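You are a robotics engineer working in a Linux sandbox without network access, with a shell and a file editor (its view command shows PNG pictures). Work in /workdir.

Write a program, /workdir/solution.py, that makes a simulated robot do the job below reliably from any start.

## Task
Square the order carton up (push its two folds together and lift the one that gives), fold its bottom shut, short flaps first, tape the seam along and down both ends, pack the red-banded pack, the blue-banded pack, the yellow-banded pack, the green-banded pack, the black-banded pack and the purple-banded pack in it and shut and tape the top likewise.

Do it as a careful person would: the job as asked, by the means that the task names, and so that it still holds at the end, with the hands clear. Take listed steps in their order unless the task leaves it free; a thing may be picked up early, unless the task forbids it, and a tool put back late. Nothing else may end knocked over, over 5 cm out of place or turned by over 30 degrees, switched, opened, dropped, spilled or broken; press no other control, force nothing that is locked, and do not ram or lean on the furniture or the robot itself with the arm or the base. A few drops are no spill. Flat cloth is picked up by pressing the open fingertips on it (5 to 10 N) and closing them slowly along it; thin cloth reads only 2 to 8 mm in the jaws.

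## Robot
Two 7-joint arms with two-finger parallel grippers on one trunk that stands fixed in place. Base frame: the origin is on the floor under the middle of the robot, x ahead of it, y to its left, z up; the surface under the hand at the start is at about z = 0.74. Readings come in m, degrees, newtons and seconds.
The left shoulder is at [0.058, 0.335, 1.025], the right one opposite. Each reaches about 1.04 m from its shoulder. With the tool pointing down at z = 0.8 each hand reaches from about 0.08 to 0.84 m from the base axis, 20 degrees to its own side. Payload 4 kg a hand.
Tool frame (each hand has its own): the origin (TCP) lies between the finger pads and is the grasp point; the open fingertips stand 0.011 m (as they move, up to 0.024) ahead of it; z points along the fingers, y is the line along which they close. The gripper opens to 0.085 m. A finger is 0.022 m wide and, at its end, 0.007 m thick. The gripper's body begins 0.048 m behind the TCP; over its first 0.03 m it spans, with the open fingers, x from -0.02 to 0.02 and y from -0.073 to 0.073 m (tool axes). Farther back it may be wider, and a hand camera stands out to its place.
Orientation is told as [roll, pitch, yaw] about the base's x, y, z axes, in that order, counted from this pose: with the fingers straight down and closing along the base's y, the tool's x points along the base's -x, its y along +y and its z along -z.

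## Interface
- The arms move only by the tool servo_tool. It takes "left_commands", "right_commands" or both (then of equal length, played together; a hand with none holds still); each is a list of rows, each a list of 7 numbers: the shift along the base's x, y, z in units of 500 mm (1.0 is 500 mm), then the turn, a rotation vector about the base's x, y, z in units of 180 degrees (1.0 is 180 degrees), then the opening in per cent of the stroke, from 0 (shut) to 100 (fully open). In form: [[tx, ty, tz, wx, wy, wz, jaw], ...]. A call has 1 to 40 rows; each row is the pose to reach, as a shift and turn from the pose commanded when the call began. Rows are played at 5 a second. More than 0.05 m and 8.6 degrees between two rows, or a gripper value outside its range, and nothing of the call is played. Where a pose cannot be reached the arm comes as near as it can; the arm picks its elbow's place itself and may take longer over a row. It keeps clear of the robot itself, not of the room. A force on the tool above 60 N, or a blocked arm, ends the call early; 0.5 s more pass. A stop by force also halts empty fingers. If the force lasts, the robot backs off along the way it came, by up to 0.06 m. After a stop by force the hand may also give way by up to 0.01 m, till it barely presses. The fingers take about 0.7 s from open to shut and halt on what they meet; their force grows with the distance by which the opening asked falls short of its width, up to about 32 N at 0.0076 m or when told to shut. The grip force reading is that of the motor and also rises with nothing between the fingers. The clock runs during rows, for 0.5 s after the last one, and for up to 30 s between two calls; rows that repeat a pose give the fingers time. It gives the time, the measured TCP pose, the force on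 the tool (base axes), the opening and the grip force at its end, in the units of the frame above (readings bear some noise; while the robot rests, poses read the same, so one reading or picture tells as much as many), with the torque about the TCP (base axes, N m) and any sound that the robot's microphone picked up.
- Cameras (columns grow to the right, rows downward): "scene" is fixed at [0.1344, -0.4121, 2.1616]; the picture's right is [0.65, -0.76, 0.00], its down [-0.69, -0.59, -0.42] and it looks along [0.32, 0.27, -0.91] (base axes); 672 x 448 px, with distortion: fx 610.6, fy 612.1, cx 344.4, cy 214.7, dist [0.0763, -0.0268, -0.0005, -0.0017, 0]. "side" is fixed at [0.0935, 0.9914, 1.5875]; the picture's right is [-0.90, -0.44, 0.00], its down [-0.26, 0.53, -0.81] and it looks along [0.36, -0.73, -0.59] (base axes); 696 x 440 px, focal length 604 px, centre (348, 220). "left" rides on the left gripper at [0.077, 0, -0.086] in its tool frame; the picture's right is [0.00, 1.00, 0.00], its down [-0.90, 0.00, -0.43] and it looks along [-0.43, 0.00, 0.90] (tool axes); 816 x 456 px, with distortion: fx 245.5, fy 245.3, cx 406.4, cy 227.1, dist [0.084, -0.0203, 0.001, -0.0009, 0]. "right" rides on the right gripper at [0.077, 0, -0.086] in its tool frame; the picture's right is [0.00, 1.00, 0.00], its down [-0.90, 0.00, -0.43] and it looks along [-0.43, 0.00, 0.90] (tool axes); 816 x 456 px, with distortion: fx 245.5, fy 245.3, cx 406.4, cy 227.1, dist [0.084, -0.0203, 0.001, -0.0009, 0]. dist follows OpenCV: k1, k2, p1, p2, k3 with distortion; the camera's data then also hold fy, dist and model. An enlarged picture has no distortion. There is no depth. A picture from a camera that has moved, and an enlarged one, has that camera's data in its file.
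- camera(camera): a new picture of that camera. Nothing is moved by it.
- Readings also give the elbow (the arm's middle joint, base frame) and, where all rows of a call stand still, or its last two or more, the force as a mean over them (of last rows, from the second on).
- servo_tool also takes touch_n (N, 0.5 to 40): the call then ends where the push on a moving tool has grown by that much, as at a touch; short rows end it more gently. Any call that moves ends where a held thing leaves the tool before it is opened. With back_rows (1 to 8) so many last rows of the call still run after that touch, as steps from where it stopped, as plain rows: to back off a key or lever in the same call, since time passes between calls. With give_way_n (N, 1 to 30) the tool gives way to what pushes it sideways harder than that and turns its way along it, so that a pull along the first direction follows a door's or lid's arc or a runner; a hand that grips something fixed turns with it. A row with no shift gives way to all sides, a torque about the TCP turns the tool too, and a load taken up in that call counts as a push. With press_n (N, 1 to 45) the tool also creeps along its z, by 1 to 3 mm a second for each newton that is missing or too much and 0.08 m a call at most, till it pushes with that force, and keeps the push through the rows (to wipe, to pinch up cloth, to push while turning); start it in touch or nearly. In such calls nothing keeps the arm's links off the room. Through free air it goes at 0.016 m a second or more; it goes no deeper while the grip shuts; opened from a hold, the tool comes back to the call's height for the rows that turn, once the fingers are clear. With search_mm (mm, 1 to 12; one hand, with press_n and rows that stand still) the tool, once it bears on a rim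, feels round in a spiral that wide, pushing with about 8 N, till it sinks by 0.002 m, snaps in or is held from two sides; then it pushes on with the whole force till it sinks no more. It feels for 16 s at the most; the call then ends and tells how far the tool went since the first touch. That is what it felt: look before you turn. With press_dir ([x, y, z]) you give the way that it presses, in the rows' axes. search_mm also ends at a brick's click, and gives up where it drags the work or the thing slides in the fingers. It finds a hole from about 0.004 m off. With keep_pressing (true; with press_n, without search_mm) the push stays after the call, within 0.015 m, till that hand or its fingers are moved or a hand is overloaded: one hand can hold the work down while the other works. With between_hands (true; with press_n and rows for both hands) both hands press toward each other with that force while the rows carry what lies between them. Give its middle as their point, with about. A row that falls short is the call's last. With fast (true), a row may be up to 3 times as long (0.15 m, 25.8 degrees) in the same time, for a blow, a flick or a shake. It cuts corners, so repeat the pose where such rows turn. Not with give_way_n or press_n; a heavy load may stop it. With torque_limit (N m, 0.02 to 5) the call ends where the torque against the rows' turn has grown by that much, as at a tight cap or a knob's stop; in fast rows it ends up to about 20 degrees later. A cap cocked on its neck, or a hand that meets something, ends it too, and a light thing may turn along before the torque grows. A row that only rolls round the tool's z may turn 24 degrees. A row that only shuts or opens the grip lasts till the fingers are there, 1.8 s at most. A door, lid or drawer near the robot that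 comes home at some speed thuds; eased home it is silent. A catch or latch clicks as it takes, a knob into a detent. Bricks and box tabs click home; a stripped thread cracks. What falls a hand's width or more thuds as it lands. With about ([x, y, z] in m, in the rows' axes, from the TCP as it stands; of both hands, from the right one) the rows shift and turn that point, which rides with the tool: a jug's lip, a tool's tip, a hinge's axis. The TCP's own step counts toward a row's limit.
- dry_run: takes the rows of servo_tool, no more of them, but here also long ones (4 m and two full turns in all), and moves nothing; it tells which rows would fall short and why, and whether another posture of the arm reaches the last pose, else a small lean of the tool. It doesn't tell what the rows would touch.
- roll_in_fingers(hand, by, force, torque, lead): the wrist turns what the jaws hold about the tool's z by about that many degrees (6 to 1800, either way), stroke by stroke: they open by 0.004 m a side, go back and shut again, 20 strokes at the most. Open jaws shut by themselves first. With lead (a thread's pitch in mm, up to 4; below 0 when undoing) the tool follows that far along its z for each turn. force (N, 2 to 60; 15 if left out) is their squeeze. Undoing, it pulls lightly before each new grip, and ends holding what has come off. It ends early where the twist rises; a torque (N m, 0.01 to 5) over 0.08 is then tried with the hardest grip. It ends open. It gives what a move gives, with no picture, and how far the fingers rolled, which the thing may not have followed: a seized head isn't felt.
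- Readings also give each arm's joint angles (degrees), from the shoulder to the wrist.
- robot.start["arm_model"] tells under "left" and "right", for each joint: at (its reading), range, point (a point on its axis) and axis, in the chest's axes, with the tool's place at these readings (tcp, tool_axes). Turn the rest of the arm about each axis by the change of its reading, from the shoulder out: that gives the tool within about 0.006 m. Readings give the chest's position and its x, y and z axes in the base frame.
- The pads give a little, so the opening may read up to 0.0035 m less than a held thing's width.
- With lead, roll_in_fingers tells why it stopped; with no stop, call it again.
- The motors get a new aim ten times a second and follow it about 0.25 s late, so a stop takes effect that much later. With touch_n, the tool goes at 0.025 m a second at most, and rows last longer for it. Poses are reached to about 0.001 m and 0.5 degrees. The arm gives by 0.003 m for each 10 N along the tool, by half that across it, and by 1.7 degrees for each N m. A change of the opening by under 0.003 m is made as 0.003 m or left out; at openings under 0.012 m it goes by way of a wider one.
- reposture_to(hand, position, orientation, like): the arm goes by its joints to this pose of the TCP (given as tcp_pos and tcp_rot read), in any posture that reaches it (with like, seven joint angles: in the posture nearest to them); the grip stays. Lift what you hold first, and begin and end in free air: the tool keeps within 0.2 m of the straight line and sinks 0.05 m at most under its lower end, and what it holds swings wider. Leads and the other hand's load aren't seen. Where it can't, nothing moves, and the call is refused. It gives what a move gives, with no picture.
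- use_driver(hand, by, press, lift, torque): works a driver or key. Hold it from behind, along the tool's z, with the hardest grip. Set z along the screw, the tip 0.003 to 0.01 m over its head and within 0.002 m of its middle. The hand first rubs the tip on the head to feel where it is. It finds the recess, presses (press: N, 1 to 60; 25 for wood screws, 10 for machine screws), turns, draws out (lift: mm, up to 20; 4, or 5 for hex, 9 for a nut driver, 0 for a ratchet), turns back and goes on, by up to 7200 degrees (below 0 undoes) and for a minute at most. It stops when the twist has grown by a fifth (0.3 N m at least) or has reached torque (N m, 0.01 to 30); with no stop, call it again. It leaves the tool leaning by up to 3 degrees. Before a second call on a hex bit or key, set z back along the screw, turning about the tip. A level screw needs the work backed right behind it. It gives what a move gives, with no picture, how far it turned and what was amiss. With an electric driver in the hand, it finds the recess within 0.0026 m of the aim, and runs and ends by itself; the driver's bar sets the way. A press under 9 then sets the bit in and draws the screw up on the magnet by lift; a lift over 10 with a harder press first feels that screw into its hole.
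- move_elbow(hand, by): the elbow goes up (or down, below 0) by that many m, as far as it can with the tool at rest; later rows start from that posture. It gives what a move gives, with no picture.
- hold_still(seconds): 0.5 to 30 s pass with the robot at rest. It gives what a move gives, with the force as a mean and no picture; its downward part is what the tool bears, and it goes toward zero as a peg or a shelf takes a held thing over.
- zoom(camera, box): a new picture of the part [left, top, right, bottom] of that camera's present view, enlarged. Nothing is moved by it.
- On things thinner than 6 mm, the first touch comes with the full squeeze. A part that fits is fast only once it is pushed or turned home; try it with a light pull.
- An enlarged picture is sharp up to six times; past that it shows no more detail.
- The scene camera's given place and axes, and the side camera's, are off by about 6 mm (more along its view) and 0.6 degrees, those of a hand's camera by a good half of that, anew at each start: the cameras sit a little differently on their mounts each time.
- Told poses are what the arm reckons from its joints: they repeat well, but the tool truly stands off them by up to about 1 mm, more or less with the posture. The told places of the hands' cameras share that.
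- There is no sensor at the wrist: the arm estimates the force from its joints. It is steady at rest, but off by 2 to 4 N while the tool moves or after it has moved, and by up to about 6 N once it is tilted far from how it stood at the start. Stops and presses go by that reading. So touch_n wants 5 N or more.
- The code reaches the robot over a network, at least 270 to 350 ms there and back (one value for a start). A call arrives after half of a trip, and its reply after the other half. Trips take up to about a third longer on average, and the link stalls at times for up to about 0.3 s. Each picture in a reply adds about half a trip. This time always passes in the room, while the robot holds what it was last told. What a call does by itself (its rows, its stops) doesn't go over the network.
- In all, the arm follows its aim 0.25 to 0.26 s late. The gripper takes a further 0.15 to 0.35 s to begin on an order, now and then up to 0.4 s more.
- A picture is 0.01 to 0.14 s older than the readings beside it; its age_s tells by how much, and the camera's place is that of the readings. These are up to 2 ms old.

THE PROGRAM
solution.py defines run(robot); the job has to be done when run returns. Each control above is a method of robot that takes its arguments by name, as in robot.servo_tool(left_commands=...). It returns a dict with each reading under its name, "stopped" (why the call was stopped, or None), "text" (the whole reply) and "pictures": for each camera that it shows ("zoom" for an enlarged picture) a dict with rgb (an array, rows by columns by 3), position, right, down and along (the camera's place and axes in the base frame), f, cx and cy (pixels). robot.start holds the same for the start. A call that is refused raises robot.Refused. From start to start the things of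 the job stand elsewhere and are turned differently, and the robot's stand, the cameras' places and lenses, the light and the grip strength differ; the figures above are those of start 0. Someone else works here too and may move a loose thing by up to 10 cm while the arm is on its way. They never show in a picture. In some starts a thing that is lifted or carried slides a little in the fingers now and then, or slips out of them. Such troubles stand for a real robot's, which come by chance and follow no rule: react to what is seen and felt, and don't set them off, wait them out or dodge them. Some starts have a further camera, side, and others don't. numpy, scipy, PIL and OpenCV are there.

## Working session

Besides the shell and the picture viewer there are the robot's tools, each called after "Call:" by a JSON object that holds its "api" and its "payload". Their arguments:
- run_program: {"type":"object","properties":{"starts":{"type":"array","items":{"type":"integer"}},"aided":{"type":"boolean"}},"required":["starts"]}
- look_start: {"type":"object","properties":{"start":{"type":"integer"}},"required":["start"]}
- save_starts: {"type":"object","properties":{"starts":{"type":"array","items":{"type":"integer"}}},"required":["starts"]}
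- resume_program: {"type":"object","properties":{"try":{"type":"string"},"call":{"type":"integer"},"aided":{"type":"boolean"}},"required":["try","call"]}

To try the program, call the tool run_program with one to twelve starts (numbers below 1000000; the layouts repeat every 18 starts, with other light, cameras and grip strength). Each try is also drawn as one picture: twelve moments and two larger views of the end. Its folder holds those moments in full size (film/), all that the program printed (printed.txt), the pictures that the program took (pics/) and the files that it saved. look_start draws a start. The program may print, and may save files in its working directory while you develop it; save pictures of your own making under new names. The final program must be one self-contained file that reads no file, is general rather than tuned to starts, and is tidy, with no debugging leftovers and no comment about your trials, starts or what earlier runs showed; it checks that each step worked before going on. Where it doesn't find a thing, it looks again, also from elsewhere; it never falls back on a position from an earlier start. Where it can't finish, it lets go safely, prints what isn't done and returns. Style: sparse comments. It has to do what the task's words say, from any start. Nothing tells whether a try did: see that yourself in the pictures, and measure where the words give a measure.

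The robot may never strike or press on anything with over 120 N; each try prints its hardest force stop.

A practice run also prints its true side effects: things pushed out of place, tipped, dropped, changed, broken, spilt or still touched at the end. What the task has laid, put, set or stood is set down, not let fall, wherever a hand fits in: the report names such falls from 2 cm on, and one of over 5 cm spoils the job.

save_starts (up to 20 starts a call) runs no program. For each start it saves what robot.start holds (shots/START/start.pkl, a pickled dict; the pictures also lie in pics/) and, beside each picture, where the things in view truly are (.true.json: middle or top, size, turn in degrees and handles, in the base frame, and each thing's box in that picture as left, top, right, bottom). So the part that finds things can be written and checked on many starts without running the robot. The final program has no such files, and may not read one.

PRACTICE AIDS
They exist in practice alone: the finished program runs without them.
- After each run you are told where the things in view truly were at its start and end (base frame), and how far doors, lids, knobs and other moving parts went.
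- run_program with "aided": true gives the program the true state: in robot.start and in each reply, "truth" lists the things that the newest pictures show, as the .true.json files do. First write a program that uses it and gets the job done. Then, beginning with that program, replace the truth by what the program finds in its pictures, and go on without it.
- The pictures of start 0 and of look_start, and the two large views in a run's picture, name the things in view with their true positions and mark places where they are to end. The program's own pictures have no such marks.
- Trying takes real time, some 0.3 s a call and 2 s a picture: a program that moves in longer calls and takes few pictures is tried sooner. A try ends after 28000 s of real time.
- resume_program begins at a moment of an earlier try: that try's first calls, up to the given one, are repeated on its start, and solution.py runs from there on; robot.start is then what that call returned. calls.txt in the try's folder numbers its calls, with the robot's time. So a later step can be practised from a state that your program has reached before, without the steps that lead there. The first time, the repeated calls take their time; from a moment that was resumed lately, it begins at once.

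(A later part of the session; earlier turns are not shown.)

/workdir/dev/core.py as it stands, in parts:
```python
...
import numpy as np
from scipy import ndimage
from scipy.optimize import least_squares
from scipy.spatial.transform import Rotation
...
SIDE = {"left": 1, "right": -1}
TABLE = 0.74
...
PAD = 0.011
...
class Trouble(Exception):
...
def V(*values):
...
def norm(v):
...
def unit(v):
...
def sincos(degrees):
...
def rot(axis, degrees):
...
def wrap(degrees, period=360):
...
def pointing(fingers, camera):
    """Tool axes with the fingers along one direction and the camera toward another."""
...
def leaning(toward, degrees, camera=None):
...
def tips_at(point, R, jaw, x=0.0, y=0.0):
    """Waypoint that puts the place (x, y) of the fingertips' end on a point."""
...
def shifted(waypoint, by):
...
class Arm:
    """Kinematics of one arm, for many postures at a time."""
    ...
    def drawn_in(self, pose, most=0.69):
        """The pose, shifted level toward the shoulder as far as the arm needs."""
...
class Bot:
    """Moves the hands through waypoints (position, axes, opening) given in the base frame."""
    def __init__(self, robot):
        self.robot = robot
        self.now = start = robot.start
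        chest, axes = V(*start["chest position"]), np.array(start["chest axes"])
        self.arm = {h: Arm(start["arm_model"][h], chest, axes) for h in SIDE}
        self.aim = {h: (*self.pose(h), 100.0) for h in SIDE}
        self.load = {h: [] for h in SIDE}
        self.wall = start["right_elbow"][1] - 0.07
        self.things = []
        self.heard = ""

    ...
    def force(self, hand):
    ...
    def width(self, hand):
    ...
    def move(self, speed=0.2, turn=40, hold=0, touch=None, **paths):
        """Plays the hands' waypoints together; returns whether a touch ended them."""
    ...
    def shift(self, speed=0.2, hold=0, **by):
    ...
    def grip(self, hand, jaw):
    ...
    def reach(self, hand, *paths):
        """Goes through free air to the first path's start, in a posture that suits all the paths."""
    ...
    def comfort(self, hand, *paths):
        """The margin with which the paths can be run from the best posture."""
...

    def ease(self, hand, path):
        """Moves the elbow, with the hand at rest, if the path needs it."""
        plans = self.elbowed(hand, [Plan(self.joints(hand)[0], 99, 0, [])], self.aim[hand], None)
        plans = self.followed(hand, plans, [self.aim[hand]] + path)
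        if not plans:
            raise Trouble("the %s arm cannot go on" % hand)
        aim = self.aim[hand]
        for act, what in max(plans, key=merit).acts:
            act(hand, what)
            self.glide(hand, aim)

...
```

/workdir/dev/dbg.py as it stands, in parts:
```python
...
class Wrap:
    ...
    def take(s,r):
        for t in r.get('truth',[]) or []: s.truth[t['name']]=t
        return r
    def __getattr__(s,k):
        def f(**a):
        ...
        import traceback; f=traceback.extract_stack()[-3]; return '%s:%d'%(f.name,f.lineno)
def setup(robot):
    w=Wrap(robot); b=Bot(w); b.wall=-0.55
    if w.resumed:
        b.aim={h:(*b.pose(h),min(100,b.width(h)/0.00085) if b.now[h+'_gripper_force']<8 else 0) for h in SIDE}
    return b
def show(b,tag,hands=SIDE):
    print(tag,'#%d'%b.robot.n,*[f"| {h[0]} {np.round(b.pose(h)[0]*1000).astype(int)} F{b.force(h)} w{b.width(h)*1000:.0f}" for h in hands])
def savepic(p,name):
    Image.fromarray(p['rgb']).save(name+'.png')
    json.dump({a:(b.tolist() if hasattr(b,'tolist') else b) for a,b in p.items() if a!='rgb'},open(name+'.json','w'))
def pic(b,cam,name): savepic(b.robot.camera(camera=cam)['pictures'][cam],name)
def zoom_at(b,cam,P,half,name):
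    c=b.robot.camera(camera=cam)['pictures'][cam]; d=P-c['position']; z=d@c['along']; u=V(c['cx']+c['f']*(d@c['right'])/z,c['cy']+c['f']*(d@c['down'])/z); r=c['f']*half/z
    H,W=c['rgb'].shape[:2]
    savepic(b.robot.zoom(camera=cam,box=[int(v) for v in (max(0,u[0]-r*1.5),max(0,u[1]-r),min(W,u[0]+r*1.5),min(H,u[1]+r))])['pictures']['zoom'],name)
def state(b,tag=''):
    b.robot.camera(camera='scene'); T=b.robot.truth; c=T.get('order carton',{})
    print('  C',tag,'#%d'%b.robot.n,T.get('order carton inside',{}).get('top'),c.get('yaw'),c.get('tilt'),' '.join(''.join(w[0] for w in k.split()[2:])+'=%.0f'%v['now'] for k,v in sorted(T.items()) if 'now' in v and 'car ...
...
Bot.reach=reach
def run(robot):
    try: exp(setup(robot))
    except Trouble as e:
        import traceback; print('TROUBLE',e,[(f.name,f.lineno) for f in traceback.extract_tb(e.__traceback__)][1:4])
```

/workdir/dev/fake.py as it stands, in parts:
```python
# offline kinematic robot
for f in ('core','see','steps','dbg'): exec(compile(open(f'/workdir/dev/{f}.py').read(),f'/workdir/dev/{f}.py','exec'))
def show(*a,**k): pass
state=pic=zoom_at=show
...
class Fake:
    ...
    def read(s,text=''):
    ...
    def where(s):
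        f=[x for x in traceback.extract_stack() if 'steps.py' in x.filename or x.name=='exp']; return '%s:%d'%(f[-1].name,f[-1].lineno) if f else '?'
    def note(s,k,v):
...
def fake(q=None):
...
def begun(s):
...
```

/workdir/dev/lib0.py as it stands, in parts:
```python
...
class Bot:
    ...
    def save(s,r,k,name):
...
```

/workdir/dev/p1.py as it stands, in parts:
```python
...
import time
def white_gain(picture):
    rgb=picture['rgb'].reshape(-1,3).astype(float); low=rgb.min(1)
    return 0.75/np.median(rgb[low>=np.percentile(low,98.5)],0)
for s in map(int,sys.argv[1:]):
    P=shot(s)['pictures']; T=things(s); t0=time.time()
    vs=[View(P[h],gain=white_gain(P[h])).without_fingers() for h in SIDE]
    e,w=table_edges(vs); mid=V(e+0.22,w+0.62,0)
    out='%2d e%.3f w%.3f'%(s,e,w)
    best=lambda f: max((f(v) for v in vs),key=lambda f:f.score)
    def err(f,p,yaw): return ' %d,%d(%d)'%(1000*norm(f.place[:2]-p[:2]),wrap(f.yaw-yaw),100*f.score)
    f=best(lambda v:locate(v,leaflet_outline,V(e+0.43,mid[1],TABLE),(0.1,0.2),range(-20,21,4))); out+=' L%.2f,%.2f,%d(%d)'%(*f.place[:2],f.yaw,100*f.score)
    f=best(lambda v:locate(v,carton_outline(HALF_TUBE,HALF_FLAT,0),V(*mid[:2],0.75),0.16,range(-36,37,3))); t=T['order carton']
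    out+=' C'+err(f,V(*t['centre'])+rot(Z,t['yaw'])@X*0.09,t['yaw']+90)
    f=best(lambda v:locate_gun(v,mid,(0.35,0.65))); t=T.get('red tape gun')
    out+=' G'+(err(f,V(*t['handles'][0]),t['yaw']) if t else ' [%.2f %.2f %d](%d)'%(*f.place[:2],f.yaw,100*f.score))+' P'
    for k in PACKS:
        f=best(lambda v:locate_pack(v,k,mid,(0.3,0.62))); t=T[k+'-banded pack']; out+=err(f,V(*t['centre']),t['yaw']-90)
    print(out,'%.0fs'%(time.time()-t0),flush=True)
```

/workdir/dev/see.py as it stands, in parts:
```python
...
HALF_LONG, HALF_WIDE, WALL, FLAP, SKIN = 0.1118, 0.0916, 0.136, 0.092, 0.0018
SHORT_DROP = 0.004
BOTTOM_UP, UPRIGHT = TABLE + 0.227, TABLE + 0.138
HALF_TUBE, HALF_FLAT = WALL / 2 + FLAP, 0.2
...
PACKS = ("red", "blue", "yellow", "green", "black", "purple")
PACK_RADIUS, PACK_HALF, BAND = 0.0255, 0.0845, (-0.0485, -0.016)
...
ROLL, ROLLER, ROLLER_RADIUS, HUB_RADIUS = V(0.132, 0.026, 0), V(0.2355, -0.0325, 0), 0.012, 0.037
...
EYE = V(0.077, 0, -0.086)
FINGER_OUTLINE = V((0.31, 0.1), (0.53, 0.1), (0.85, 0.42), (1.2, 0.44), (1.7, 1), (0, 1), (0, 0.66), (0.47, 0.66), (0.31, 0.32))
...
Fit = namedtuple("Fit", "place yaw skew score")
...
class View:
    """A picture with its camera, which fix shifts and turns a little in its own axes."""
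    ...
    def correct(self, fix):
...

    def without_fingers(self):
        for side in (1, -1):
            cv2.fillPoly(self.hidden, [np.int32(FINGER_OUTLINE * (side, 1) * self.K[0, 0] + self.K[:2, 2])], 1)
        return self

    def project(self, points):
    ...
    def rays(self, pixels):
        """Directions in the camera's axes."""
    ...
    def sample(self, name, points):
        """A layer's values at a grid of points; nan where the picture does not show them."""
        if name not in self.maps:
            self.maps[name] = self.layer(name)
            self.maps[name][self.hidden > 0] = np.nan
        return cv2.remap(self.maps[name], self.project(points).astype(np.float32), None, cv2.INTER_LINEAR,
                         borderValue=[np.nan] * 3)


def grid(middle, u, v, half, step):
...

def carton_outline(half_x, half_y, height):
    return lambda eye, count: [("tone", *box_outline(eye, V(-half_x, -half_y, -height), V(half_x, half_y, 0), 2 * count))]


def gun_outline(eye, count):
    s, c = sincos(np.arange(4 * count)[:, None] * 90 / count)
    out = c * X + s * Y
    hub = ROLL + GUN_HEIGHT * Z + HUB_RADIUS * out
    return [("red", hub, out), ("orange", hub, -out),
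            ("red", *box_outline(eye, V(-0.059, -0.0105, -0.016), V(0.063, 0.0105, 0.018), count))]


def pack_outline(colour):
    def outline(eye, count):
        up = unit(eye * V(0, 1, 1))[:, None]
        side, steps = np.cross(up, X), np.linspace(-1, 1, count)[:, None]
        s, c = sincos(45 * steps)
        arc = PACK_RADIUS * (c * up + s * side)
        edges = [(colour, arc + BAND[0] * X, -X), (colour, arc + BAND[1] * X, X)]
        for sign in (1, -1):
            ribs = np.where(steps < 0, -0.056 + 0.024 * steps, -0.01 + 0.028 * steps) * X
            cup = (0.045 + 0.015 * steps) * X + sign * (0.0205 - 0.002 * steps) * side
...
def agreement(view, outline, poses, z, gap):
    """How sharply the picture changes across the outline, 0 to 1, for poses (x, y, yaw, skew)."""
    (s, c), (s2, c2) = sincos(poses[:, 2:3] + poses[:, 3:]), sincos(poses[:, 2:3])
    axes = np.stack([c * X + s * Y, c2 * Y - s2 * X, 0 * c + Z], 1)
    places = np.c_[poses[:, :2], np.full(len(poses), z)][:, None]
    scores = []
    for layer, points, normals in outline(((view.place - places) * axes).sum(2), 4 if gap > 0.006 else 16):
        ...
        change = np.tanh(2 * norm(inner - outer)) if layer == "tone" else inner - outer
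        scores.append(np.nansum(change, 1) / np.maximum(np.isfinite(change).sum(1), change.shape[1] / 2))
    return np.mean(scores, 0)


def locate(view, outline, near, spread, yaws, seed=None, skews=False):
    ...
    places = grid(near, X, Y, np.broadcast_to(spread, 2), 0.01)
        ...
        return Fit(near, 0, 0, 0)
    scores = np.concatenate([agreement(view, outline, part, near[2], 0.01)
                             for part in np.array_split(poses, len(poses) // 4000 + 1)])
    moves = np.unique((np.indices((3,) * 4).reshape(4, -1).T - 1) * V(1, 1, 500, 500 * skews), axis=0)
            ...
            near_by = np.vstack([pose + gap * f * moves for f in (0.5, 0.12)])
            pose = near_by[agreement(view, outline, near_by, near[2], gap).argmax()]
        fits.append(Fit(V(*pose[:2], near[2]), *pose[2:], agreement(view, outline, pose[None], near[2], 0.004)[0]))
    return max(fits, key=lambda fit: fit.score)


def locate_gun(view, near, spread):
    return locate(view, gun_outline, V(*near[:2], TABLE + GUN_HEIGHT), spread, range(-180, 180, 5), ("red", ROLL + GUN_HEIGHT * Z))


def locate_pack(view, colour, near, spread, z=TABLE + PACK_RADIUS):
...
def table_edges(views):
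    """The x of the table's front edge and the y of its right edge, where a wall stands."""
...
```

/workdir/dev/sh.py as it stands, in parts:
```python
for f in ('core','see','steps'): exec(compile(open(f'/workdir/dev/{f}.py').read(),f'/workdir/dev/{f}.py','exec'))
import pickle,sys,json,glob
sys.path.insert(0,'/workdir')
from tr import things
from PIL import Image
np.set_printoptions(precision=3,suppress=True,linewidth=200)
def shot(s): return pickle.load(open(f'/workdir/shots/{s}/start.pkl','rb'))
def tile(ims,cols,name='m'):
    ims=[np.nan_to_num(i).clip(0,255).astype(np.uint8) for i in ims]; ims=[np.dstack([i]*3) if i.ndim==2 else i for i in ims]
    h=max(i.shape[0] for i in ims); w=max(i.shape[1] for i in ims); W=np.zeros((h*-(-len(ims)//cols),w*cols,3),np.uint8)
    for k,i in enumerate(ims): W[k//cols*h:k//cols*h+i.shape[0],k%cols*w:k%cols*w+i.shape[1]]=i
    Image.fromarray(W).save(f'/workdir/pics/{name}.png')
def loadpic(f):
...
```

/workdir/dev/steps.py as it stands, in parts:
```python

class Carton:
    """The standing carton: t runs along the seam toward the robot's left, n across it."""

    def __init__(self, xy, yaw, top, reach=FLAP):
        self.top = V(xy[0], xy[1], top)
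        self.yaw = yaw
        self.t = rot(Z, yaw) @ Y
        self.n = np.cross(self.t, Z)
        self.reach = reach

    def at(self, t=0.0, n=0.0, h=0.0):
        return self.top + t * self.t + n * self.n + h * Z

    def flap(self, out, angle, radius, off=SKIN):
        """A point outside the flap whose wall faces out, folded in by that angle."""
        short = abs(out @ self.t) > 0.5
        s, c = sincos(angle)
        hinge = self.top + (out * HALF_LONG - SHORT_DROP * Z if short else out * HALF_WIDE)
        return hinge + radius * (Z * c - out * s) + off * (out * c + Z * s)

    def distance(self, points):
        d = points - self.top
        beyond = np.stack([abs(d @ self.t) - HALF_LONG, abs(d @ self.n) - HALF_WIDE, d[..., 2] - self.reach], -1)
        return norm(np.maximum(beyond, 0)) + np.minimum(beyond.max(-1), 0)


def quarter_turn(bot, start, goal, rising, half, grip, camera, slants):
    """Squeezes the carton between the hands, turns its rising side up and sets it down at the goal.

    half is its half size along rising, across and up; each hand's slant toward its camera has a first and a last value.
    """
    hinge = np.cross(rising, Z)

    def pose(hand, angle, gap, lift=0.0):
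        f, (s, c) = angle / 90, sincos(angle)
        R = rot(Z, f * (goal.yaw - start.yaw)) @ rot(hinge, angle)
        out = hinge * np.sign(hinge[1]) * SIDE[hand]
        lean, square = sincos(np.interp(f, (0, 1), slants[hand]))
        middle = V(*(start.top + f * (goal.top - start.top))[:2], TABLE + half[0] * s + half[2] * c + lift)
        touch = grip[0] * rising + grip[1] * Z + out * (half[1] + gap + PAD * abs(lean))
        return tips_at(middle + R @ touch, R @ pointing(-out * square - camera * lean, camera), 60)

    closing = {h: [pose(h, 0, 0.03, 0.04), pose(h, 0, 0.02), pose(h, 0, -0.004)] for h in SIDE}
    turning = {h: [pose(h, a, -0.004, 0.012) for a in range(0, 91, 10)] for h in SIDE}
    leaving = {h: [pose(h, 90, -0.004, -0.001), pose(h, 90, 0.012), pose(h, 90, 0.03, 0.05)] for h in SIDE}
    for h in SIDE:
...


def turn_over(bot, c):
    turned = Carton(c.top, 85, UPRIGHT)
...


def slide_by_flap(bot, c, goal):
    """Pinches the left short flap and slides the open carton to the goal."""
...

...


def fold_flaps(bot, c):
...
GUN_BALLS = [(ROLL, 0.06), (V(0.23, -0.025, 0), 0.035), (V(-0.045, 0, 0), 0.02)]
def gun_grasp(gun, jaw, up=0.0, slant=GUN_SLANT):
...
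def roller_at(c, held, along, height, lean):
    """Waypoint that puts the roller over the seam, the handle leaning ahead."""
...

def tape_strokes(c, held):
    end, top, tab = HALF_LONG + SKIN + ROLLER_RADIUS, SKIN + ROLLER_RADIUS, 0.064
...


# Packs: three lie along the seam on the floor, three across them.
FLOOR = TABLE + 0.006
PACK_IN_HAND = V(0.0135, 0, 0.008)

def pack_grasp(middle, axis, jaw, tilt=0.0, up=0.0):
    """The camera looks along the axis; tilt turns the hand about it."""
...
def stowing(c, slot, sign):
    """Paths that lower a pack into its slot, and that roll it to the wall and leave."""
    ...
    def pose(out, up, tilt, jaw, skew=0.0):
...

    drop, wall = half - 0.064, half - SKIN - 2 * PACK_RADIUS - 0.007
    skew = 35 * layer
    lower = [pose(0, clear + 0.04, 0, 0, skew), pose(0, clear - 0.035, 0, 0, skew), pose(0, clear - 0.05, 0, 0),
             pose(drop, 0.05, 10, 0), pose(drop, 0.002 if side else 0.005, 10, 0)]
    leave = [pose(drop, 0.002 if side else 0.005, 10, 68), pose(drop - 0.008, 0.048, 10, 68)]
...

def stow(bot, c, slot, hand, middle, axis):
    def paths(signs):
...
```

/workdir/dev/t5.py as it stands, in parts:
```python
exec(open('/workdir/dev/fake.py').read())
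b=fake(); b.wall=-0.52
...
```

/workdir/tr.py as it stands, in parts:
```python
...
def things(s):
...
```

```bash
cd /workdir; python3 - <<'E'
s=open('dev/see.py').read()
s=s.replace('''    def without_fingers(self):
        for side in (1, -1):
            cv2.fillPoly(self.hidden, [np.int32(FINGER_OUTLINE * (side, 1) * self.K[0, 0] + self.K[:2, 2])], 1)
        return self
''','''    def without_fingers(self, jaw=100):
        for side in (1, -1):
            for shut in np.linspace(0, 1 - jaw / 100, 4):
                outline = (FINGER_OUTLINE - shut * V(0.4, 0.05)) * (side, 1)
                cv2.fillPoly(self.hidden, [np.int32(outline * self.K[0, 0] + self.K[:2, 2])], 1)
        return self
''')
a=s.index('def carton_outline'); b=s.index('def gun_outline')
s=s[:a]+'''def carton_outline(half_x, half_y, height):
    """The edges of a box that face the eye; its origin is the middle of its top."""
    half = V(half_x, half_y, height / 2)
    faces = [(a, Z) for a in (X, -X, Y, -Y)]
    if height:
        faces += [(a, -Z) for a in (X, -X, Y, -Y)] + [(a, b) for a in (X, -X) for b in (Y, -Y)]

    def outline(eye, count):
        points, normals = [], []
        for a, b in faces:
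            middle, along = (a + b - Z) * half, np.cross(a, b)
            facing = np.maximum((eye - middle) @ a, (eye - middle) @ b) > 0.03
            if facing.any():
                points.append(np.where(facing, 1, np.nan)[:, None, None]
                              * (middle + np.linspace(-0.9, 0.9, 2 * count)[:, None] * along * half))
                normals.append(np.repeat(unit(np.cross(eye - middle, along))[:, None], 2 * count, 1))
        return [("tone", np.concatenate(points, 1), np.concatenate(normals, 1))]
    return outline


'''+s[b:]
s=s.replace('''        return cv2.remap(self.maps[name], self.project(points).astype(np.float32), None, cv2.INTER_LINEAR,
                         borderValue=[np.nan] * 3)''','''        pixels = np.nan_to_num(self.project(points), nan=-9).astype(np.float32)
        return cv2.remap(self.maps[name], pixels, None, cv2.INTER_LINEAR, borderValue=[np.nan] * 3)''')
s=s.replace('''"""How sharply the picture changes across the outline, 0 to 1, for poses (x, y, yaw, skew)."""''','''"""How sharply the picture changes across each part of the outline, 0 to 1, for poses (x, y, yaw, skew)."""''')
s=s.replace('''        scores.append(np.nansum(change, 1) / np.maximum(np.isfinite(change).sum(1), change.shape[1] / 2))
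    return np.mean(scores, 0)''','''        expected = np.isfinite(points[..., 0]).sum(-1)
        scores.append(np.nansum(change, 1) / np.maximum(np.isfinite(change).sum(1), 0.5 * expected + 0.5))
    return np.array(scores)''')
s=s.replace("agreement(view, outline, part, near[2], 0.01)\n","agreement(view, outline, part, near[2], 0.01).mean(0)\n")
s=s.replace("near[2], gap).argmax()]","near[2], gap).mean(0).argmax()]")
s=s.replace('''        fits.append(Fit(V(*pose[:2], near[2]), *pose[2:], agreement(view, outline, pose[None], near[2], 0.004)[0]))''','''        parts = agreement(view, outline, pose[None], near[2], 0.004)
        fits.append(Fit(V(*pose[:2], near[2]), *pose[2:], (parts.mean() + parts.min()) / 2))''')
s+='''

def white_gain(picture):
    rgb = picture["rgb"].reshape(-1, 3)
    return 0.75 / np.median(rgb[rgb.min(1) >= np.percentile(rgb.min(1), 98.5)], 0)


def mount_errors(views):
    """How each hand's camera sits on its mount: the fixes that make the rays to matched spots meet."""
    table, sift, found = grid(V(0.62, 0, TABLE + 0.01), X, Y, (0.36, 0.7), 0.0014), cv2.SIFT_create(1500, 3, 0.02), []
    for hand, view in views:
        picture = view.sample("rgb", table).mean(2)
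        spots, looks = sift.detectAndCompute(np.uint8(np.nan_to_num(picture).clip(0, 1) * 255),
                                             cv2.erode(np.uint8(np.isfinite(picture)), np.ones((15, 15))))
        places = table[0, 0] + 0.0014 * np.array([(*s.pt[::-1], 0) for s in spots])
        found.append((places, looks, view.rays(view.project(places))))
    pairs = []
    for i, j in zip(*np.triu_indices(len(views), 1)):
        matches = cv2.BFMatcher().knnMatch(found[i][1], found[j][1], 2)
        a, b = np.array([(m.queryIdx, m.trainIdx) for m, n in matches if m.distance < 0.7 * n.distance], int).reshape(-1, 2).T
        close = norm(found[i][0][a] - found[j][0][b]) < 0.03
        pairs.append((views[i][1], views[j][1], found[i][2][a[close]], found[j][2][b[close]]))

    def misses(fixes):
        for hand, view in views:
            view.correct(fixes[:6] if hand == "left" else fixes[6:])
        errors = [fixes / 0.02]
        for one, other, a, b in pairs:
            a, b, base = a @ one.axes.T, b @ other.axes.T, unit(other.place - one.place)
            errors.append(245 * (np.cross(a, b) @ base) / np.hypot(norm(np.cross(a, base)), norm(np.cross(b, base))))
        return np.concatenate(errors)

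    fixes = np.zeros(12)
    for scale in (3, 0.3):
        fixes = least_squares(misses, fixes, loss="cauchy", f_scale=scale, x_scale=0.003).x
    misses(fixes)
    return {"left": fixes[:6], "right": fixes[6:]}
'''
open('dev/see.py','w').write(s)

s=open('dev/core.py').read()
s=s.replace('''        self.wall = start["right_elbow"][1] - 0.07
''','''        self.wall = -np.inf
''').replace("from scipy import ndimage\n","")
s=s.replace('''    def ease(self, hand, path):''','''    def easiest(self, hand, options):
        """The first of these paths that the arm runs with ease, or else the least cramped."""
        margins = []
        for path in options:
            margins.append(self.comfort(hand, path))
            if margins[-1] > 15:
                break
        return options[np.argmax(margins)]

    def park(self, hand):
        self.reach(hand, (V(0.42, 0.34 * SIDE[hand], 1.06), pointing(-Z, X), 100))

    def ease(self, hand, path):''')
open('dev/core.py','w').write(s)

s=open('dev/steps.py').read()
a=s.index('class Carton:'); b=s.index('def quarter_turn')
s=s[:a]+'''class Carton:
    """The carton: t runs along the seam toward the robot's left, n across it; its flaps reach above its top."""

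    def __init__(self, xy, yaw, top, reach=FLAP, half_wide=HALF_WIDE):
        self.top = V(xy[0], xy[1], top)
        self.yaw = yaw
        self.t = rot(Z, yaw) @ Y
        self.n = np.cross(self.t, Z)
        self.reach, self.half_wide = reach, half_wide

    def moved(self, xy, yaw):
        return Carton(xy, yaw, self.top[2], self.reach, self.half_wide)

    def at(self, t=0.0, n=0.0, h=0.0):
        return self.top + t * self.t + n * self.n + h * Z

    def flap(self, out, angle, radius, off=SKIN):
        """A point outside the flap whose wall faces out, folded in by that angle."""
        short = abs(out @ self.t) > 0.5
        s, c = sincos(angle)
        hinge = self.top + (out * HALF_LONG - SHORT_DROP * Z if short else out * HALF_WIDE)
        return hinge + radius * (Z * c - out * s) + off * (out * c + Z * s)

    def distance(self, points):
        d = points - self.top
        beyond = np.stack([abs(d @ self.t) - HALF_LONG, abs(d @ self.n) - self.half_wide, d[..., 2] - self.reach], -1)
        return norm(np.maximum(beyond, 0)) + np.minimum(beyond.max(-1), 0)

    def locate(self, view, spread=0.12):
        skin = 0 if self.reach else SKIN
        rim = self.at(h=self.reach + skin)
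        outline = carton_outline(self.half_wide + skin, HALF_LONG + skin, rim[2] - TABLE)
        return locate(view, outline, rim, spread, self.yaw + np.arange(-30, 31, 6), skews=bool(self.reach))


class Leaflet(Fit):
    def distance(self, points):
        x, y, z = np.moveaxis((points - self.place) @ rot(Z, self.yaw), -1, 0)
        return np.max([0.45 * z - 0.89 * x, abs(y) - 0.21, z - 0.28], 0)


def squaring(flat):
    """Both hands' paths, stage by stage; each fingertip's edge sits in the groove of a fold."""
    across = rot(Z, flat.yaw) @ Y

    def tips(side, y, height, tilt):
        return tips_at(V(*flat.place[:2], TABLE + height) + y * across, leaning(side * across, tilt), 80, -PAD)

    def arc(angle, left=0.14, radius=0.1765):
        s, c = sincos(angle)
        return tips(-1, left - 0.22 - radius * c, 0.0036 + radius * s, np.clip(45 - angle / 2, -15, 12))

    rising = ((28, 0.192), (40, 0.18), (55, 0.16), (70, 0.14), (80, 0.14), (88, 0.142))
    return {"left": [[tips(1, 0.19, 0.2, 8)], [tips(1, 0.18, 0.08, 8)],
                     [tips(1, 0.18, 0.016, 8), tips(1, 0.206, 0.014, 8), tips(1, 0.206, 0.0038, 8)],
                     [tips(1, 0.196, 0.0038, 8), tips(1, 0.19, 0.0038, 8), tips(1, 0.183, 0.0038, 9.5)],
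                     [tips(1, y, 0.005, max(10, a - 75)) for a, y in rising] + [tips(1, 0.17, 0.08, 15), tips(1, 0.36, 0.22, 10)]],
            "right": [[tips(-1, -0.19, 0.2, 8)], [tips(-1, -0.16, 0.08, 6)],
                      [tips(-1, -0.16, 0.02, 6), tips(-1, -0.206, 0.018, 8), tips(-1, -0.206, 0.01, 12)],
                      [tips(-1, -0.196, 0.01, 12), tips(-1, -0.19, 0.058, 12), tips(-1, -0.183, 0.058, 12)],
                      [arc(a, y) for a, y in rising],
                      [arc(a) for a in (100, 112, 124, 134, 124, 112, 100, 90)] + [arc(84, radius=0.19), arc(80, radius=0.27)]]}


'''+s[b:]
s=s.replace("pose(h, 0, -0.004)]","pose(h, 0, -0.005)]").replace("pose(h, a, -0.004, 0.012)","pose(h, a, -0.005, 0.012)").replace("pose(h, 90, -0.004, -0.001)","pose(h, 90, -0.005, -0.001)")
a=s.index('def turn_over'); b=s.index('def slide_by_flap')
s=s[:a]+s[b:]
a=s.index('def tape_strokes'); b=s.index('# Packs: three lie')
s=s[:a]+'''def tape_strokes(c, held, press):
    """The roller's way: to the near wall, up and to the middle, on and down the far wall, the cut, and away."""
    end, top, tab = HALF_LONG + SKIN + ROLLER_RADIUS, SKIN + ROLLER_RADIUS, 0.064
    wall = end - press
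    strokes = ([(-end - 0.025, 0.05, -3), (-end - 0.015, -tab, -3), (-wall, -tab, -3)],
               [(-wall, -0.002, -3), (-end + 0.012, top - 0.007, 3), (-end + 0.022, top - 0.005, 12), (0, top - 0.005, 15)],
               [(0.05, top - 0.006, 35), (end - 0.022, top - 0.007, 50), (end - 0.013, top - 0.008, 55),
                (wall, -0.002, 57), (wall, -tab, 57)],
               [(end - 0.009, -tab, 48), (end - 0.004, -tab, 40), (end - 0.002, -tab, 33)],
               [(0.16, -0.05, 33), (0.16, 0.06, 20), (0.02, 0.08, 5)])
    return [[roller_at(c, held, *w) for w in stroke] for stroke in strokes]


def holding(c):
    """The left hand's poses over the long flaps: astride the seam, and beside it."""
    return (lambda h, jaw=90: tips_at(c.at(0.08, 0, SKIN + h), leaning(c.t, 30), jaw, -PAD),
            lambda h: tips_at(c.at(0.05, 0.072, SKIN + h), leaning(unit(c.t + c.n), 32), 0, -PAD))


'''+s[b:]
s=s[:s.index('def stow(')].rstrip()+'\n'
s=s.replace("PACK_IN_HAND = V(0.0135, 0, 0.008)","PACK_IN_HAND = V(0.0135, 0, 0.005)").replace("0.002 if side else 0.005","0.004 if side else 0.009")
s=s.replace("drop, wall = half - 0.064, half - SKIN - 2 * PACK_RADIUS - 0.007","drop, wall = half - 0.064, 0.042 if layer else 0.031")
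open('dev/steps.py','w').write(s)
E
cat > dev/job.py <<'E'


def viewpoint(eye, target, camera):
    """Waypoint from which the camera has the target in the part of its picture that the fingers leave free."""
    R = pointing(target - eye, camera) @ rot(Y, 10)
    return eye - R @ EYE, R, 100


class Job:
    def __init__(self, robot):
        self.bot = Bot(robot)
        self.gain = {h: white_gain(robot.start["pictures"][h]) for h in SIDE}
        self.fix = {h: np.zeros(6) for h in SIDE}
        self.flat = self.carton = self.leaflet = self.gun = self.gun_home = self.spot = None
        self.packs = {}

    def view(self, hand):
        picture = self.bot.robot.camera(camera=hand)["pictures"][hand]
        return View(picture, self.fix[hand], self.gain[hand]).without_fingers(self.bot.width(hand) / 0.00085)

    def look(self, hand, target, distance=0.26, cameras=(X,)):
        back = unit((self.bot.arm[hand].points[1] - target) * V(1, 1, 0))
        options = [[viewpoint(target + distance * unit(Z + slope * back), target, camera)]
                   for slope in (0, 0.25, 0.5, 0.9) for camera in cameras]
        self.bot.reach(hand, self.bot.easiest(hand, options))
        return self.view(hand)

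    def expect(self, carton):
        self.carton, self.bot.things = carton, [self.leaflet, carton]
        return carton

    def survey(self):
        views = [(h, self.view(h)) for h in SIDE]
        front, right = table_edges([v for _, v in views])
        self.bot.wall = right + 0.02
        for h, side in SIDE.items():
            for eye, target, camera in ((V(0.52, 0.38, 1.14), V(0.6, 0.2, TABLE), Y), (V(0.62, 0.28, 1.18), V(0.7, 0.3, TABLE), X),
                                        (V(0.52, 0.14, 1.1), V(0.56, 0.18, TABLE), X - 0.5 * Y)):
                self.bot.reach(h, viewpoint(*(V(1, side, 1) * v for v in (eye, target, camera))))
                views.append((h, self.view(h)))
            self.bot.park(h)
        self.fix = mount_errors(views)

        def best(find):
            return max((find(v) for _, v in views), key=lambda fit: fit.score)

        middle = V(front + 0.22, right + 0.62, TABLE)
        self.leaflet = Leaflet(*best(lambda v: locate(v, leaflet_outline, middle + 0.22 * X, (0.1, 0.2), range(-24, 25, 4))))
        self.bot.things = [self.leaflet]
        self.flat = best(lambda v: locate_flat(v, middle, 0.16))
        self.gun = self.gun_home = best(lambda v: locate_gun(v, middle, (0.35, 0.65)))
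        self.packs = {k: best(lambda v: locate_pack(v, k, middle, (0.3, 0.62))) for k in PACKS}
        x = np.clip(0.585, front + 0.12, self.leaflet.place[0] - 0.19)
        self.spot = V(x, np.interp(x, (0.54, 0.585), (0.08, 0.03)), TABLE)

    def find_carton(self, hand="right"):
        c = self.carton
        fit = c.locate(self.look(hand, c.at(h=c.reach)))
        if fit.score < 0.3:
            raise Trouble("the carton is not in sight")
        return self.expect(c.moved(fit.place, fit.yaw))

    def square(self):
        bot = self.bot
        for _ in range(4):
            ways = squaring(self.flat)
            for h in SIDE:
                bot.reach(h, sum(ways[h], []))
            fits = [locate_flat(self.view(h), self.flat.place, 0.12) for h in SIDE]
            before, self.flat = self.flat, max(fits, key=lambda fit: fit.score)
            if norm(before.place - self.flat.place) < 0.01:
                break
        ways = squaring(self.flat)
        for stage, speed in zip(zip(*ways.values()), (0.1, 0.1, 0.04, 0.025, 0.06)):
            bot.move(speed, hold=2, **dict(zip(ways, stage)))
            show(bot, 'sq')
        bot.move(0.06, right=ways["right"][-1])
        self.expect(Carton(self.flat.place + 0.02 * rot(Z, self.flat.yaw) @ Y, self.flat.yaw,
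                           TABLE + 2 * HALF_WIDE + SKIN, 0, HALF_TUBE - SKIN))
        self.find_carton()

    def stand_up(self):
        c, goal = self.carton, Carton(self.spot, 10, BOTTOM_UP)
        quarter_turn(self.bot, c.moved(c.at(0.005), c.yaw), goal, -c.n, (HALF_TUBE, HALF_LONG + SKIN, HALF_WIDE + SKIN),
                     (0.03, 0.03), Z, dict.fromkeys(SIDE, (38, -30)))
        self.expect(goal)
        self.settle(48)

    def settle(self, yaw):
        """Brings the open carton to the work spot."""
        self.bot.park("right")
        for _ in range(3):
            c = self.find_carton("left")
            if norm((c.top - self.spot)[:2]) < 0.02 and abs(c.yaw - yaw) < 6:
                return c
            slide_by_flap(self.bot, c, c.moved(self.spot, yaw))
            self.expect(c.moved(self.spot, yaw))
        raise Trouble("the carton does not stay in place")

    def fold(self):
        c = self.carton
        fold_flaps(self.bot, c)
        self.expect(Carton(c.top, c.yaw, c.top[2], 0.07))

    def find_gun(self):
        self.gun = locate_gun(self.look("right", self.gun.place + 0.07 * rot(Z, self.gun.yaw) @ X), self.gun.place, 0.3)
        if self.gun.score < 0.5:
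            raise Trouble("the tape gun is not in sight")
        return self.gun.place, rot(Z, self.gun.yaw)

    def drag_gun(self, goal):
        bot, gun = self.bot, self.find_gun()
        there = goal.place, rot(Z, goal.yaw)
        path = [gun_grasp(*at, slant=10) for at in ((gun, 60, 0.12), (gun, 60), (there, 0, 0.002), (there, 60, 0.12))]
        bot.reach("right", path)
        bot.move(0.1, right=path[1])
        bot.grip("right", 0)
        bot.move(0.06, 20, right=path[2])
        bot.grip("right", 60)
        bot.move(right=path[3])
        self.gun = goal

    def tape(self):
        bot, c = self.bot, self.carton
        if self.gun.place[0] < 0.495:
            self.drag_gun(self.gun._replace(place=V(0.505, *self.gun.place[1:])))
        astride, beside = holding(c)
        bot.reach("left", [astride(0.09), astride(0), astride(0.035), beside(0.035), beside(0)])
        bot.move(0.08, left=astride(-0.002))
        self.expect(Carton(c.top, c.yaw, c.top[2], 0))
        c = self.find_carton()
        gun = self.find_gun()
        p, R, _ = gun_grasp(gun, 0)
        held = R.T @ (gun[0] - p), R.T @ gun[1]
        lift = [gun_grasp(gun, 0, 0.1), shifted(gun_grasp(gun, 0, 0.22), V(0.04, 0.03, 0))]
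        bot.reach("right", [gun_grasp(gun, 60, 0.12), gun_grasp(gun, 60)] + lift)
        bot.move(0.1, right=gun_grasp(gun, 60))
        bot.grip("right", 0)
        bot.load["right"] = [(*(held[0] + held[1] @ middle), radius) for middle, radius in GUN_BALLS]
        bot.move(0.12, right=lift)
        onto, first, second, cut, away = tape_strokes(c, held, 0.013)
        bot.reach("right", onto + first, first[-1:] + second + cut + away)
        bot.move(0.1, right=onto[:2])
        bot.move(0.02, hold=2, right=onto[2])
        show(bot, 'stick')
        bot.move(0.05, 25, right=first)
        show(bot, 'mid')
        bot.ease("right", second + cut + away)
        beside = holding(c)[1]
        bot.move(0.12, left=[astride(0.005, 100), astride(0.035, 100), beside(0.035)])
        bot.move(0.05, left=beside(-0.001))
        bot.move(0.045, 25, right=second)
        show(bot, 'far')
        bot.move(0.04, 15, hold=2, right=cut)
        show(bot, 'cut')
        bot.move(0.08, right=away)
        bot.shift(0.1, left=0.08 * Z)
        bot.reach("right", lift[::-1] + [gun_grasp(gun, 0)])
        bot.move(0.1, right=[lift[0], gun_grasp(gun, 0, 0.02)])
        bot.move(0.03, right=gun_grasp(gun, 0))
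        bot.load["right"] = []
        bot.grip("right", 60)
        bot.move(right=gun_grasp(gun, 60, 0.12))
        for h, side in SIDE.items():
            edge = c.at(side * HALF_LONG)
            options = [[viewpoint(edge + 0.2 * unit(side * c.t + up * Z - aside * c.n), edge, camera)]
                       for aside in (0.3, 1) for up in (1.2, 2) for camera in (-side * c.t, side * c.t, c.n)]
            bot.reach(h, bot.easiest(h, options))
            self.view(h)

    def turn_over(self):
        bot, c = self.bot, self.carton
        long, wide, tall = HALF_LONG + SKIN, HALF_WIDE + SKIN, (BOTTOM_UP + SKIN - TABLE) / 2
        lying = Carton(self.spot, 85, TABLE + 2 * long, 0)
        quarter_turn(bot, c, lying, c.t, (long, wide, tall), (0.04, 0.06), -c.t, {"left": (-38, -38), "right": (35, -35)})
        self.expect(lying)
        quarter_turn(bot, lying, lying, lying.t, (tall, wide, long), (-0.005, 0.055), -lying.t,
                     {"left": (-35, -38), "right": (-15, -38)})
        self.expect(Carton(self.spot, 85, UPRIGHT))
        self.settle(np.interp(self.spot[0], (0.54, 0.585), (64, 57)))

    def pack(self, colour):
        bot, c, fit = self.bot, self.carton, self.packs[colour]
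        hand = "left" if fit.place[1] > c.top[1] else "right"
        bot.park("right" if hand == "left" else "left")
        fit = locate_pack(self.look(hand, fit.place, 0.24, [rot(Z, fit.yaw) @ X, X]), colour, fit.place, 0.15)
        if fit.score < 0.5:
            raise Trouble("the %s pack is not in sight" % colour)
        grasp = [pack_grasp(fit.place, rot(Z, fit.yaw) @ X, jaw, up=up) for jaw, up in ((82, 0.1), (82, 0), (0, 0.08), (0, 0.27))]
        grasp[-1] = bot.arm[hand].drawn_in(grasp[-1])
        lower, leave, out = max((stowing(c, PACKS.index(colour), sign) for sign in (1, -1)),
                                key=lambda s: bot.comfort(hand, grasp, s[0] + s[1]))
        bot.reach(hand, grasp, lower + leave)
        bot.move(0.1, **{hand: grasp[1]})
        bot.grip(hand, 0)
        bot.load[hand] = [(x + PACK_IN_HAND[0], 0, PACK_IN_HAND[2], 0.03) for x in (-0.06, 0, 0.06)]
        bot.move(0.15, **{hand: grasp[2:]})
        self.view(hand)
        bot.reach(hand, lower + leave)
        self.view(hand)
        bot.move(0.08, **{hand: lower[:-1]})
        bot.move(0.04, **{hand: lower[-1]})
        bot.load[hand] = []
        bot.grip(hand, leave[0][2])
        bot.move(0.06, **{hand: leave[:3]})
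        if leave[3:]:
            bot.move(0.04, **{hand: leave[3:5]})
        bot.move(0.12, **{hand: leave[5:] + [out]})
        self.find_carton(hand)

    def return_gun(self):
        if norm(self.gun.place - self.gun_home.place) > 0.02:
            self.drag_gun(self.gun_home)
        for h in SIDE:
            self.bot.park(h)

    def steps(self):
        return ([("look round", self.survey), ("square the carton", self.square), ("stand it bottom up", self.stand_up),
                 ("fold the bottom", self.fold), ("tape the bottom", self.tape), ("turn it upright", self.turn_over)]
                + [("pack the %s-banded pack" % k, lambda k=k: self.pack(k)) for k in PACKS]
                + [("fold the top", self.fold), ("tape the top", self.tape), ("put the tape gun back", self.return_gun)])
E
python3 - <<'E'
s=open('/workdir/dev/see.py').read()
s=s.replace('''def locate_gun(''','''def locate_flat(view, near, spread):
    return locate(view, carton_outline(HALF_TUBE, HALF_FLAT, 0), V(*near[:2], TABLE + 0.01), spread, range(-48, 49, 3))


def locate_gun(''')
open('/workdir/dev/see.py','w').write(s)
s=open('/workdir/dev/dbg.py').read()
a=s.index('def setup'); b=s.index('def savepic')
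s=s[:a]+'''def setup(robot):
    w=Wrap(robot)
    if 'left' not in w.start.get('pictures',{}) or 'right' not in w.start['pictures']: w.start['pictures']={h:{'rgb':np.full((2,2,3),200)} for h in SIDE}
    j=Job(w); b=j.bot
    if w.resumed:
        b.aim={h:(*b.pose(h),min(100,b.width(h)/0.00085) if b.now[h+'_gripper_force']<8 else 0) for h in SIDE}
    return j
LOG=[]
def log(*a):
    LOG.append(' '.join(map(str,a))); open('log.txt','a').write(LOG[-1]+'\\n')
def show(b,tag,hands=SIDE):
    log(tag,'#%d'%b.robot.n,b.heard.replace('heard: ',''),*[f"| {h[0]} {np.round(b.pose(h)[0]*1000).astype(int)} F{b.force(h)} w{b.width(h)*1000:.0f}" for h in hands])
'''+s[b:]
s=s.replace("print('  ","log('  ")
s=s.replace('''def state(b,tag=''):
    b.robot.camera(camera='scene'); T''','''def state(b,tag='',new=True):
    if new: return
    T''')
s=s[:s.index('def run(robot)')]+'''import pickle,base64
_view=Job.view
def view(j,hand):
    v=_view(j,hand); w=j.bot.robot; b=j.bot
    Image.fromarray(w.pic['rgb']).save('v%03d.png'%w.n)
    pickle.dump(dict(pic={k:x for k,x in w.pic.items() if k!='rgb'},hand=hand,fix=j.fix[hand],gain=j.gain[hand],jaw=b.width(hand)/0.00085,truth=w.truth,pose=b.pose(hand),carton=j.carton and vars(j.carton),by=sys._getframe(1).f_code.co_name+' '+sys._getframe(2).f_code.co_name),open('v%03d.pkl'%w.n,'wb'))
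    if b.load[hand]:
        p,R=b.pose(hand)
        for k,t in w.truth.items():
            if 'pack' in k and norm(V(*t['centre'])-p)<0.06: log('   held #%d'%w.n,k[:5],(1000*R.T@(V(*t['centre'])-p)).round(),t['tilt'])
    return v
_locate=locate
def locate(view,outline,near,spread,*a,**k):
    f=_locate(view,outline,near,spread,*a,**k); T=W.truth if W else {}; fr=sys._getframe(1); who=fr.f_code.co_name; t=None
    try:
        if who=='locate_gun': g=T['red tape gun']; t=V(*g['handles'][0]),g['yaw'],360
        if who=='locate_pack': who=fr.f_locals['colour']; g=T[who+'-banded pack']; t=V(*g['centre']),g['yaw']-90,360
        if who=='locate_flat': g=T['order carton']; t=V(*g['centre'])+rot(Z,g['yaw'])@X*0.09,g['yaw']+90,180
        if who=='locate': g=T['order carton']; t=(V(*g['centre'])+T['order carton back wall']['centre'])/2,g['yaw']+90,180
    except KeyError: pass
    if not any(x.name=='survey' for x in __import__('traceback').extract_stack()):
        log('   see #%d'%W.n,who.replace('locate_',''),f.place[:2].round(3),'%.0f/%.1f (%d)'%(f.yaw,f.skew,100*f.score),*(('err',(1000*(f.place-t[0])[:2]).round(1),'%.1f'%wrap(f.yaw-t[1],t[2])) if t else ()))
        if who=='locate' and T: state(W.bot,new=False)
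    return f
W=None; STATE=None; STOP=99
def dump(j,i):
    d={k:(vars(v) if isinstance(v,Carton) else tuple(v) if isinstance(v,Fit) else {a:tuple(x) if isinstance(x,Fit) else x for a,x in v.items()} if isinstance(v,dict) else v) for k,v in vars(j).items() if k!='bot'}
    open('state%d.txt'%i,'w').write(base64.b64encode(pickle.dumps((i,j.bot.robot.n,j.bot.wall,j.bot.robot.start['arm_model'],d),2)).decode())
def restore(j):
    i,j.bot.robot.n,j.bot.wall,am,d=pickle.loads(base64.b64decode(STATE))
    st=j.bot.now; j.bot.arm={h:Arm(am[h],V(*st['chest position']),np.array(st['chest axes'])) for h in SIDE}
    for k,v in d.items():
        if k=='carton' and v: c=Carton((0,0),0,0); vars(c).update(v); v=c
        elif k=='leaflet': v=Leaflet(*v)
        elif k=='packs': v={a:Fit(*x) for a,x in v.items()}
        elif isinstance(v,tuple) and len(v)==4: v=Fit(*v)
        setattr(j,k,v)
    j.bot.things=[t for t in (j.leaflet,j.carton) if t]
    return i
def exp(j,first):
    marks=[]
    try:
        for i,(name,step) in list(enumerate(j.steps()))[first:STOP]:
            if i: dump(j,i)
            marks.append('%d@%d'%(i,j.bot.robot.n)); log('== %d %s #%d t%.0f'%(i,name,j.bot.robot.n,j.bot.now['t'])); step()
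            if i==0: log('   fix',*[(1000*v).round(1) for v in j.fix.values()],'wall',j.bot.wall,'spot',j.spot,'scores',[int(100*f.score) for f in (j.leaflet,j.flat,j.gun,*j.packs.values())])
        dump(j,i+1)
    finally: print(*marks)
def run(robot):
    global W
    Job.view=view; j=setup(robot); W=j.bot.robot; W.bot=j.bot
    try: exp(j,restore(j) if STATE else 0)
    except Trouble as e:
        import traceback; log('TROUBLE',e,[(f.name,f.lineno) for f in traceback.extract_tb(e.__traceback__)][2:5]); print(LOG[-1])
'''
s=s.replace("        for t in r.get('truth',[]) or []: s.truth[t['name']]=t\n","        for t in r.get('truth',[]) or []: s.truth[t['name']]=t\n        for p in (r.get('pictures') or {}).values(): s.pic=p\n")
open('/workdir/dev/dbg.py','w').write(s)
s=open('/workdir/dev/fake.py').read()
s=s.replace("('core','see','steps','dbg')","('core','see','steps','job','dbg')").replace("if 'steps.py' in x.filename or","if 'steps.py' in x.filename or 'job.py' in x.filename and x.name not in ('look',) or")
s+='''
import pickle
def layout(s):
    """offline job with truth-free fake perception"""
    d=pickle.load(open('/workdir/dev/layouts.pkl','rb'))[s]; b=begun(s); b.robot.start['pictures']={h:{'rgb':np.full((2,2,3),200)} for h in SIDE}
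    j=Job(b.robot); b.robot.bot=j.bot; G=globals(); Job.view=lambda j,h:None
    G['table_edges']=lambda v:d['edges']; G['mount_errors']=lambda v:j.fix
    G['locate']=lambda v,o,near,sp,yaws,**k: Fit(*d['leaflet']) if o is leaflet_outline else Fit(near,np.mean(yaws),0,1)
    G['locate_flat']=lambda *a:Fit(*d['flat']); G['locate_gun']=lambda *a:j.gun or Fit(*d['gun']); G['locate_pack']=lambda v,k,*a:j.packs.get(k) or Fit(*d[k])
    return j
'''
open('/workdir/dev/fake.py','w').write(s)
E
cat > mk2 <<'E'
#!/bin/bash
# mk2 [RUN STEP [STOP]] ; extra code from dev/x.py
cd /workdir; cat dev/core.py dev/see.py dev/steps.py dev/job.py dev/dbg.py dev/x.py > solution.py
if [ -n "$1" ] && [ "$1" != - ]; then echo "STATE='$(cat runs/$1*/state$2.txt)'" >> solution.py; grep -h "^== $2 " runs/$1*/log.txt; fi
if [ -n "$3" ]; then echo "STOP=$3" >> solution.py; fi
python3 -m py_compile solution.py
E
: > dev/x.py
python3 - <<'E'
exec(open('/workdir/dev/sh.py').read())
D={}; G={6:(0.47,-0.35,2),7:(0.63,-0.24,10),14:(0.41,-0.31,0),15:(0.63,-0.39,-8),17:(0.58,-0.36,8)}
for s in range(18):
    P=shot(s)['pictures']; T=things(s)
    vs=[View(P[h],gain=white_gain(P[h])).without_fingers() for h in SIDE]
    e,w=table_edges(vs); d=D[s]={'edges':(e,w)}
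    best=lambda f: max((f(v) for v in vs),key=lambda f:f.score)
    d['leaflet']=tuple(best(lambda v:locate(v,leaflet_outline,V(e+0.44,w+0.62,TABLE),(0.1,0.2),range(-20,21,4))))
    t=T['order carton']; d['flat']=(V(*t['centre'])+rot(Z,t['yaw'])@X*0.09,t['yaw']+90,0,1)
    t=T.get('red tape gun')
    if t: d['gun']=(V(*t['handles'][0]),t['yaw'],0,1)
    else:
        vs+=[View(P[k],gain=white_gain(P[k])) for k in ('scene','side')]
        f=best(lambda v:locate_gun(v,V(e+0.22,w+0.62,0),(0.35,0.65))); print(s,f); d['gun']=tuple(f._replace(score=1))
    for k in PACKS: t=T[k+'-banded pack']; d[k]=(V(*t['centre']),t['yaw']-90,0,1)
pickle.dump(D,open('/workdir/dev/layouts.pkl','wb'))
E
cat > dev/offall.py <<'E'
exec(open('/workdir/dev/fake.py').read())
import os,time
skip=[int(x) for x in os.environ.get('SKIP','').split()]
for s in map(int,sys.argv[1:]):
    j=layout(s); j.bot.robot.verbose=bool(os.environ.get('V')); t0=time.time()
    try:
        for i,(name,step) in enumerate(j.steps()):
            if i not in skip: step()
    except Trouble as e: print(s,'TROUBLE',name,str(e)[:330])
    r=j.bot.robot; print(s,{k:v for k,v in r.worst.items() if v[0]<{'arms':15,'hands':-5,'lim':8,'mast':20,'y':-999}[k]},'swings',len(r.swings),'t',round(r.t),'cpu %.0f'%(time.time()-t0),flush=True)
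E
cat > off <<'E'
#!/bin/bash
cd /workdir; export OMP_NUM_THREADS=1 OPENBLAS_NUM_THREADS=1; printf '%s\n' "$@" | xargs -P2 -n1 python3 dev/offall.py
E
chmod +x off; time ./off 0 1
```

```text
6 Fit(place=array([ 0.502, -0.348,  0.769]), yaw=np.float64(-0.95), skew=np.float64(0.0), score=np.float64(0.7731359799702961))
7 Fit(place=array([ 0.673, -0.221,  0.769]), yaw=np.float64(10.62), skew=np.float64(0.0), score=np.float64(0.8496689995129902))
14 Fit(place=array([ 0.406, -0.311,  0.769]), yaw=np.float64(0.16999999999999998), skew=np.float64(0.0), score=np.float64(0.761186162630717))
15 Fit(place=array([ 0.613, -0.371,  0.769]), yaw=np.float64(0.27000000000000024), skew=np.float64(0.0), score=np.float64(0.7743242084980011))
17 Fit(place=array([ 0.568, -0.37 ,  0.769]), yaw=np.float64(10.559999999999997), skew=np.float64(0.0), score=np.float64(0.6849067509174347))
0 TROUBLE tape the bottom FAKE right limit at tape:158 q=[ -35.   16.  -35.  122.   79.    6. -252.] miss 0.000 p=[ 0.585 -0.362  0.991]
0 {'hands': (-15, 'fold_flaps:142'), 'lim': (-77, 'tape:158')} swings 4 t 260 cpu 10
1 {'hands': (-15, 'fold_flaps:142'), 'lim': (1, 'tape:143')} swings 15 t 815 cpu 39
real	0m39.431s
user	0m49.301s
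sys	0m0.120s
```

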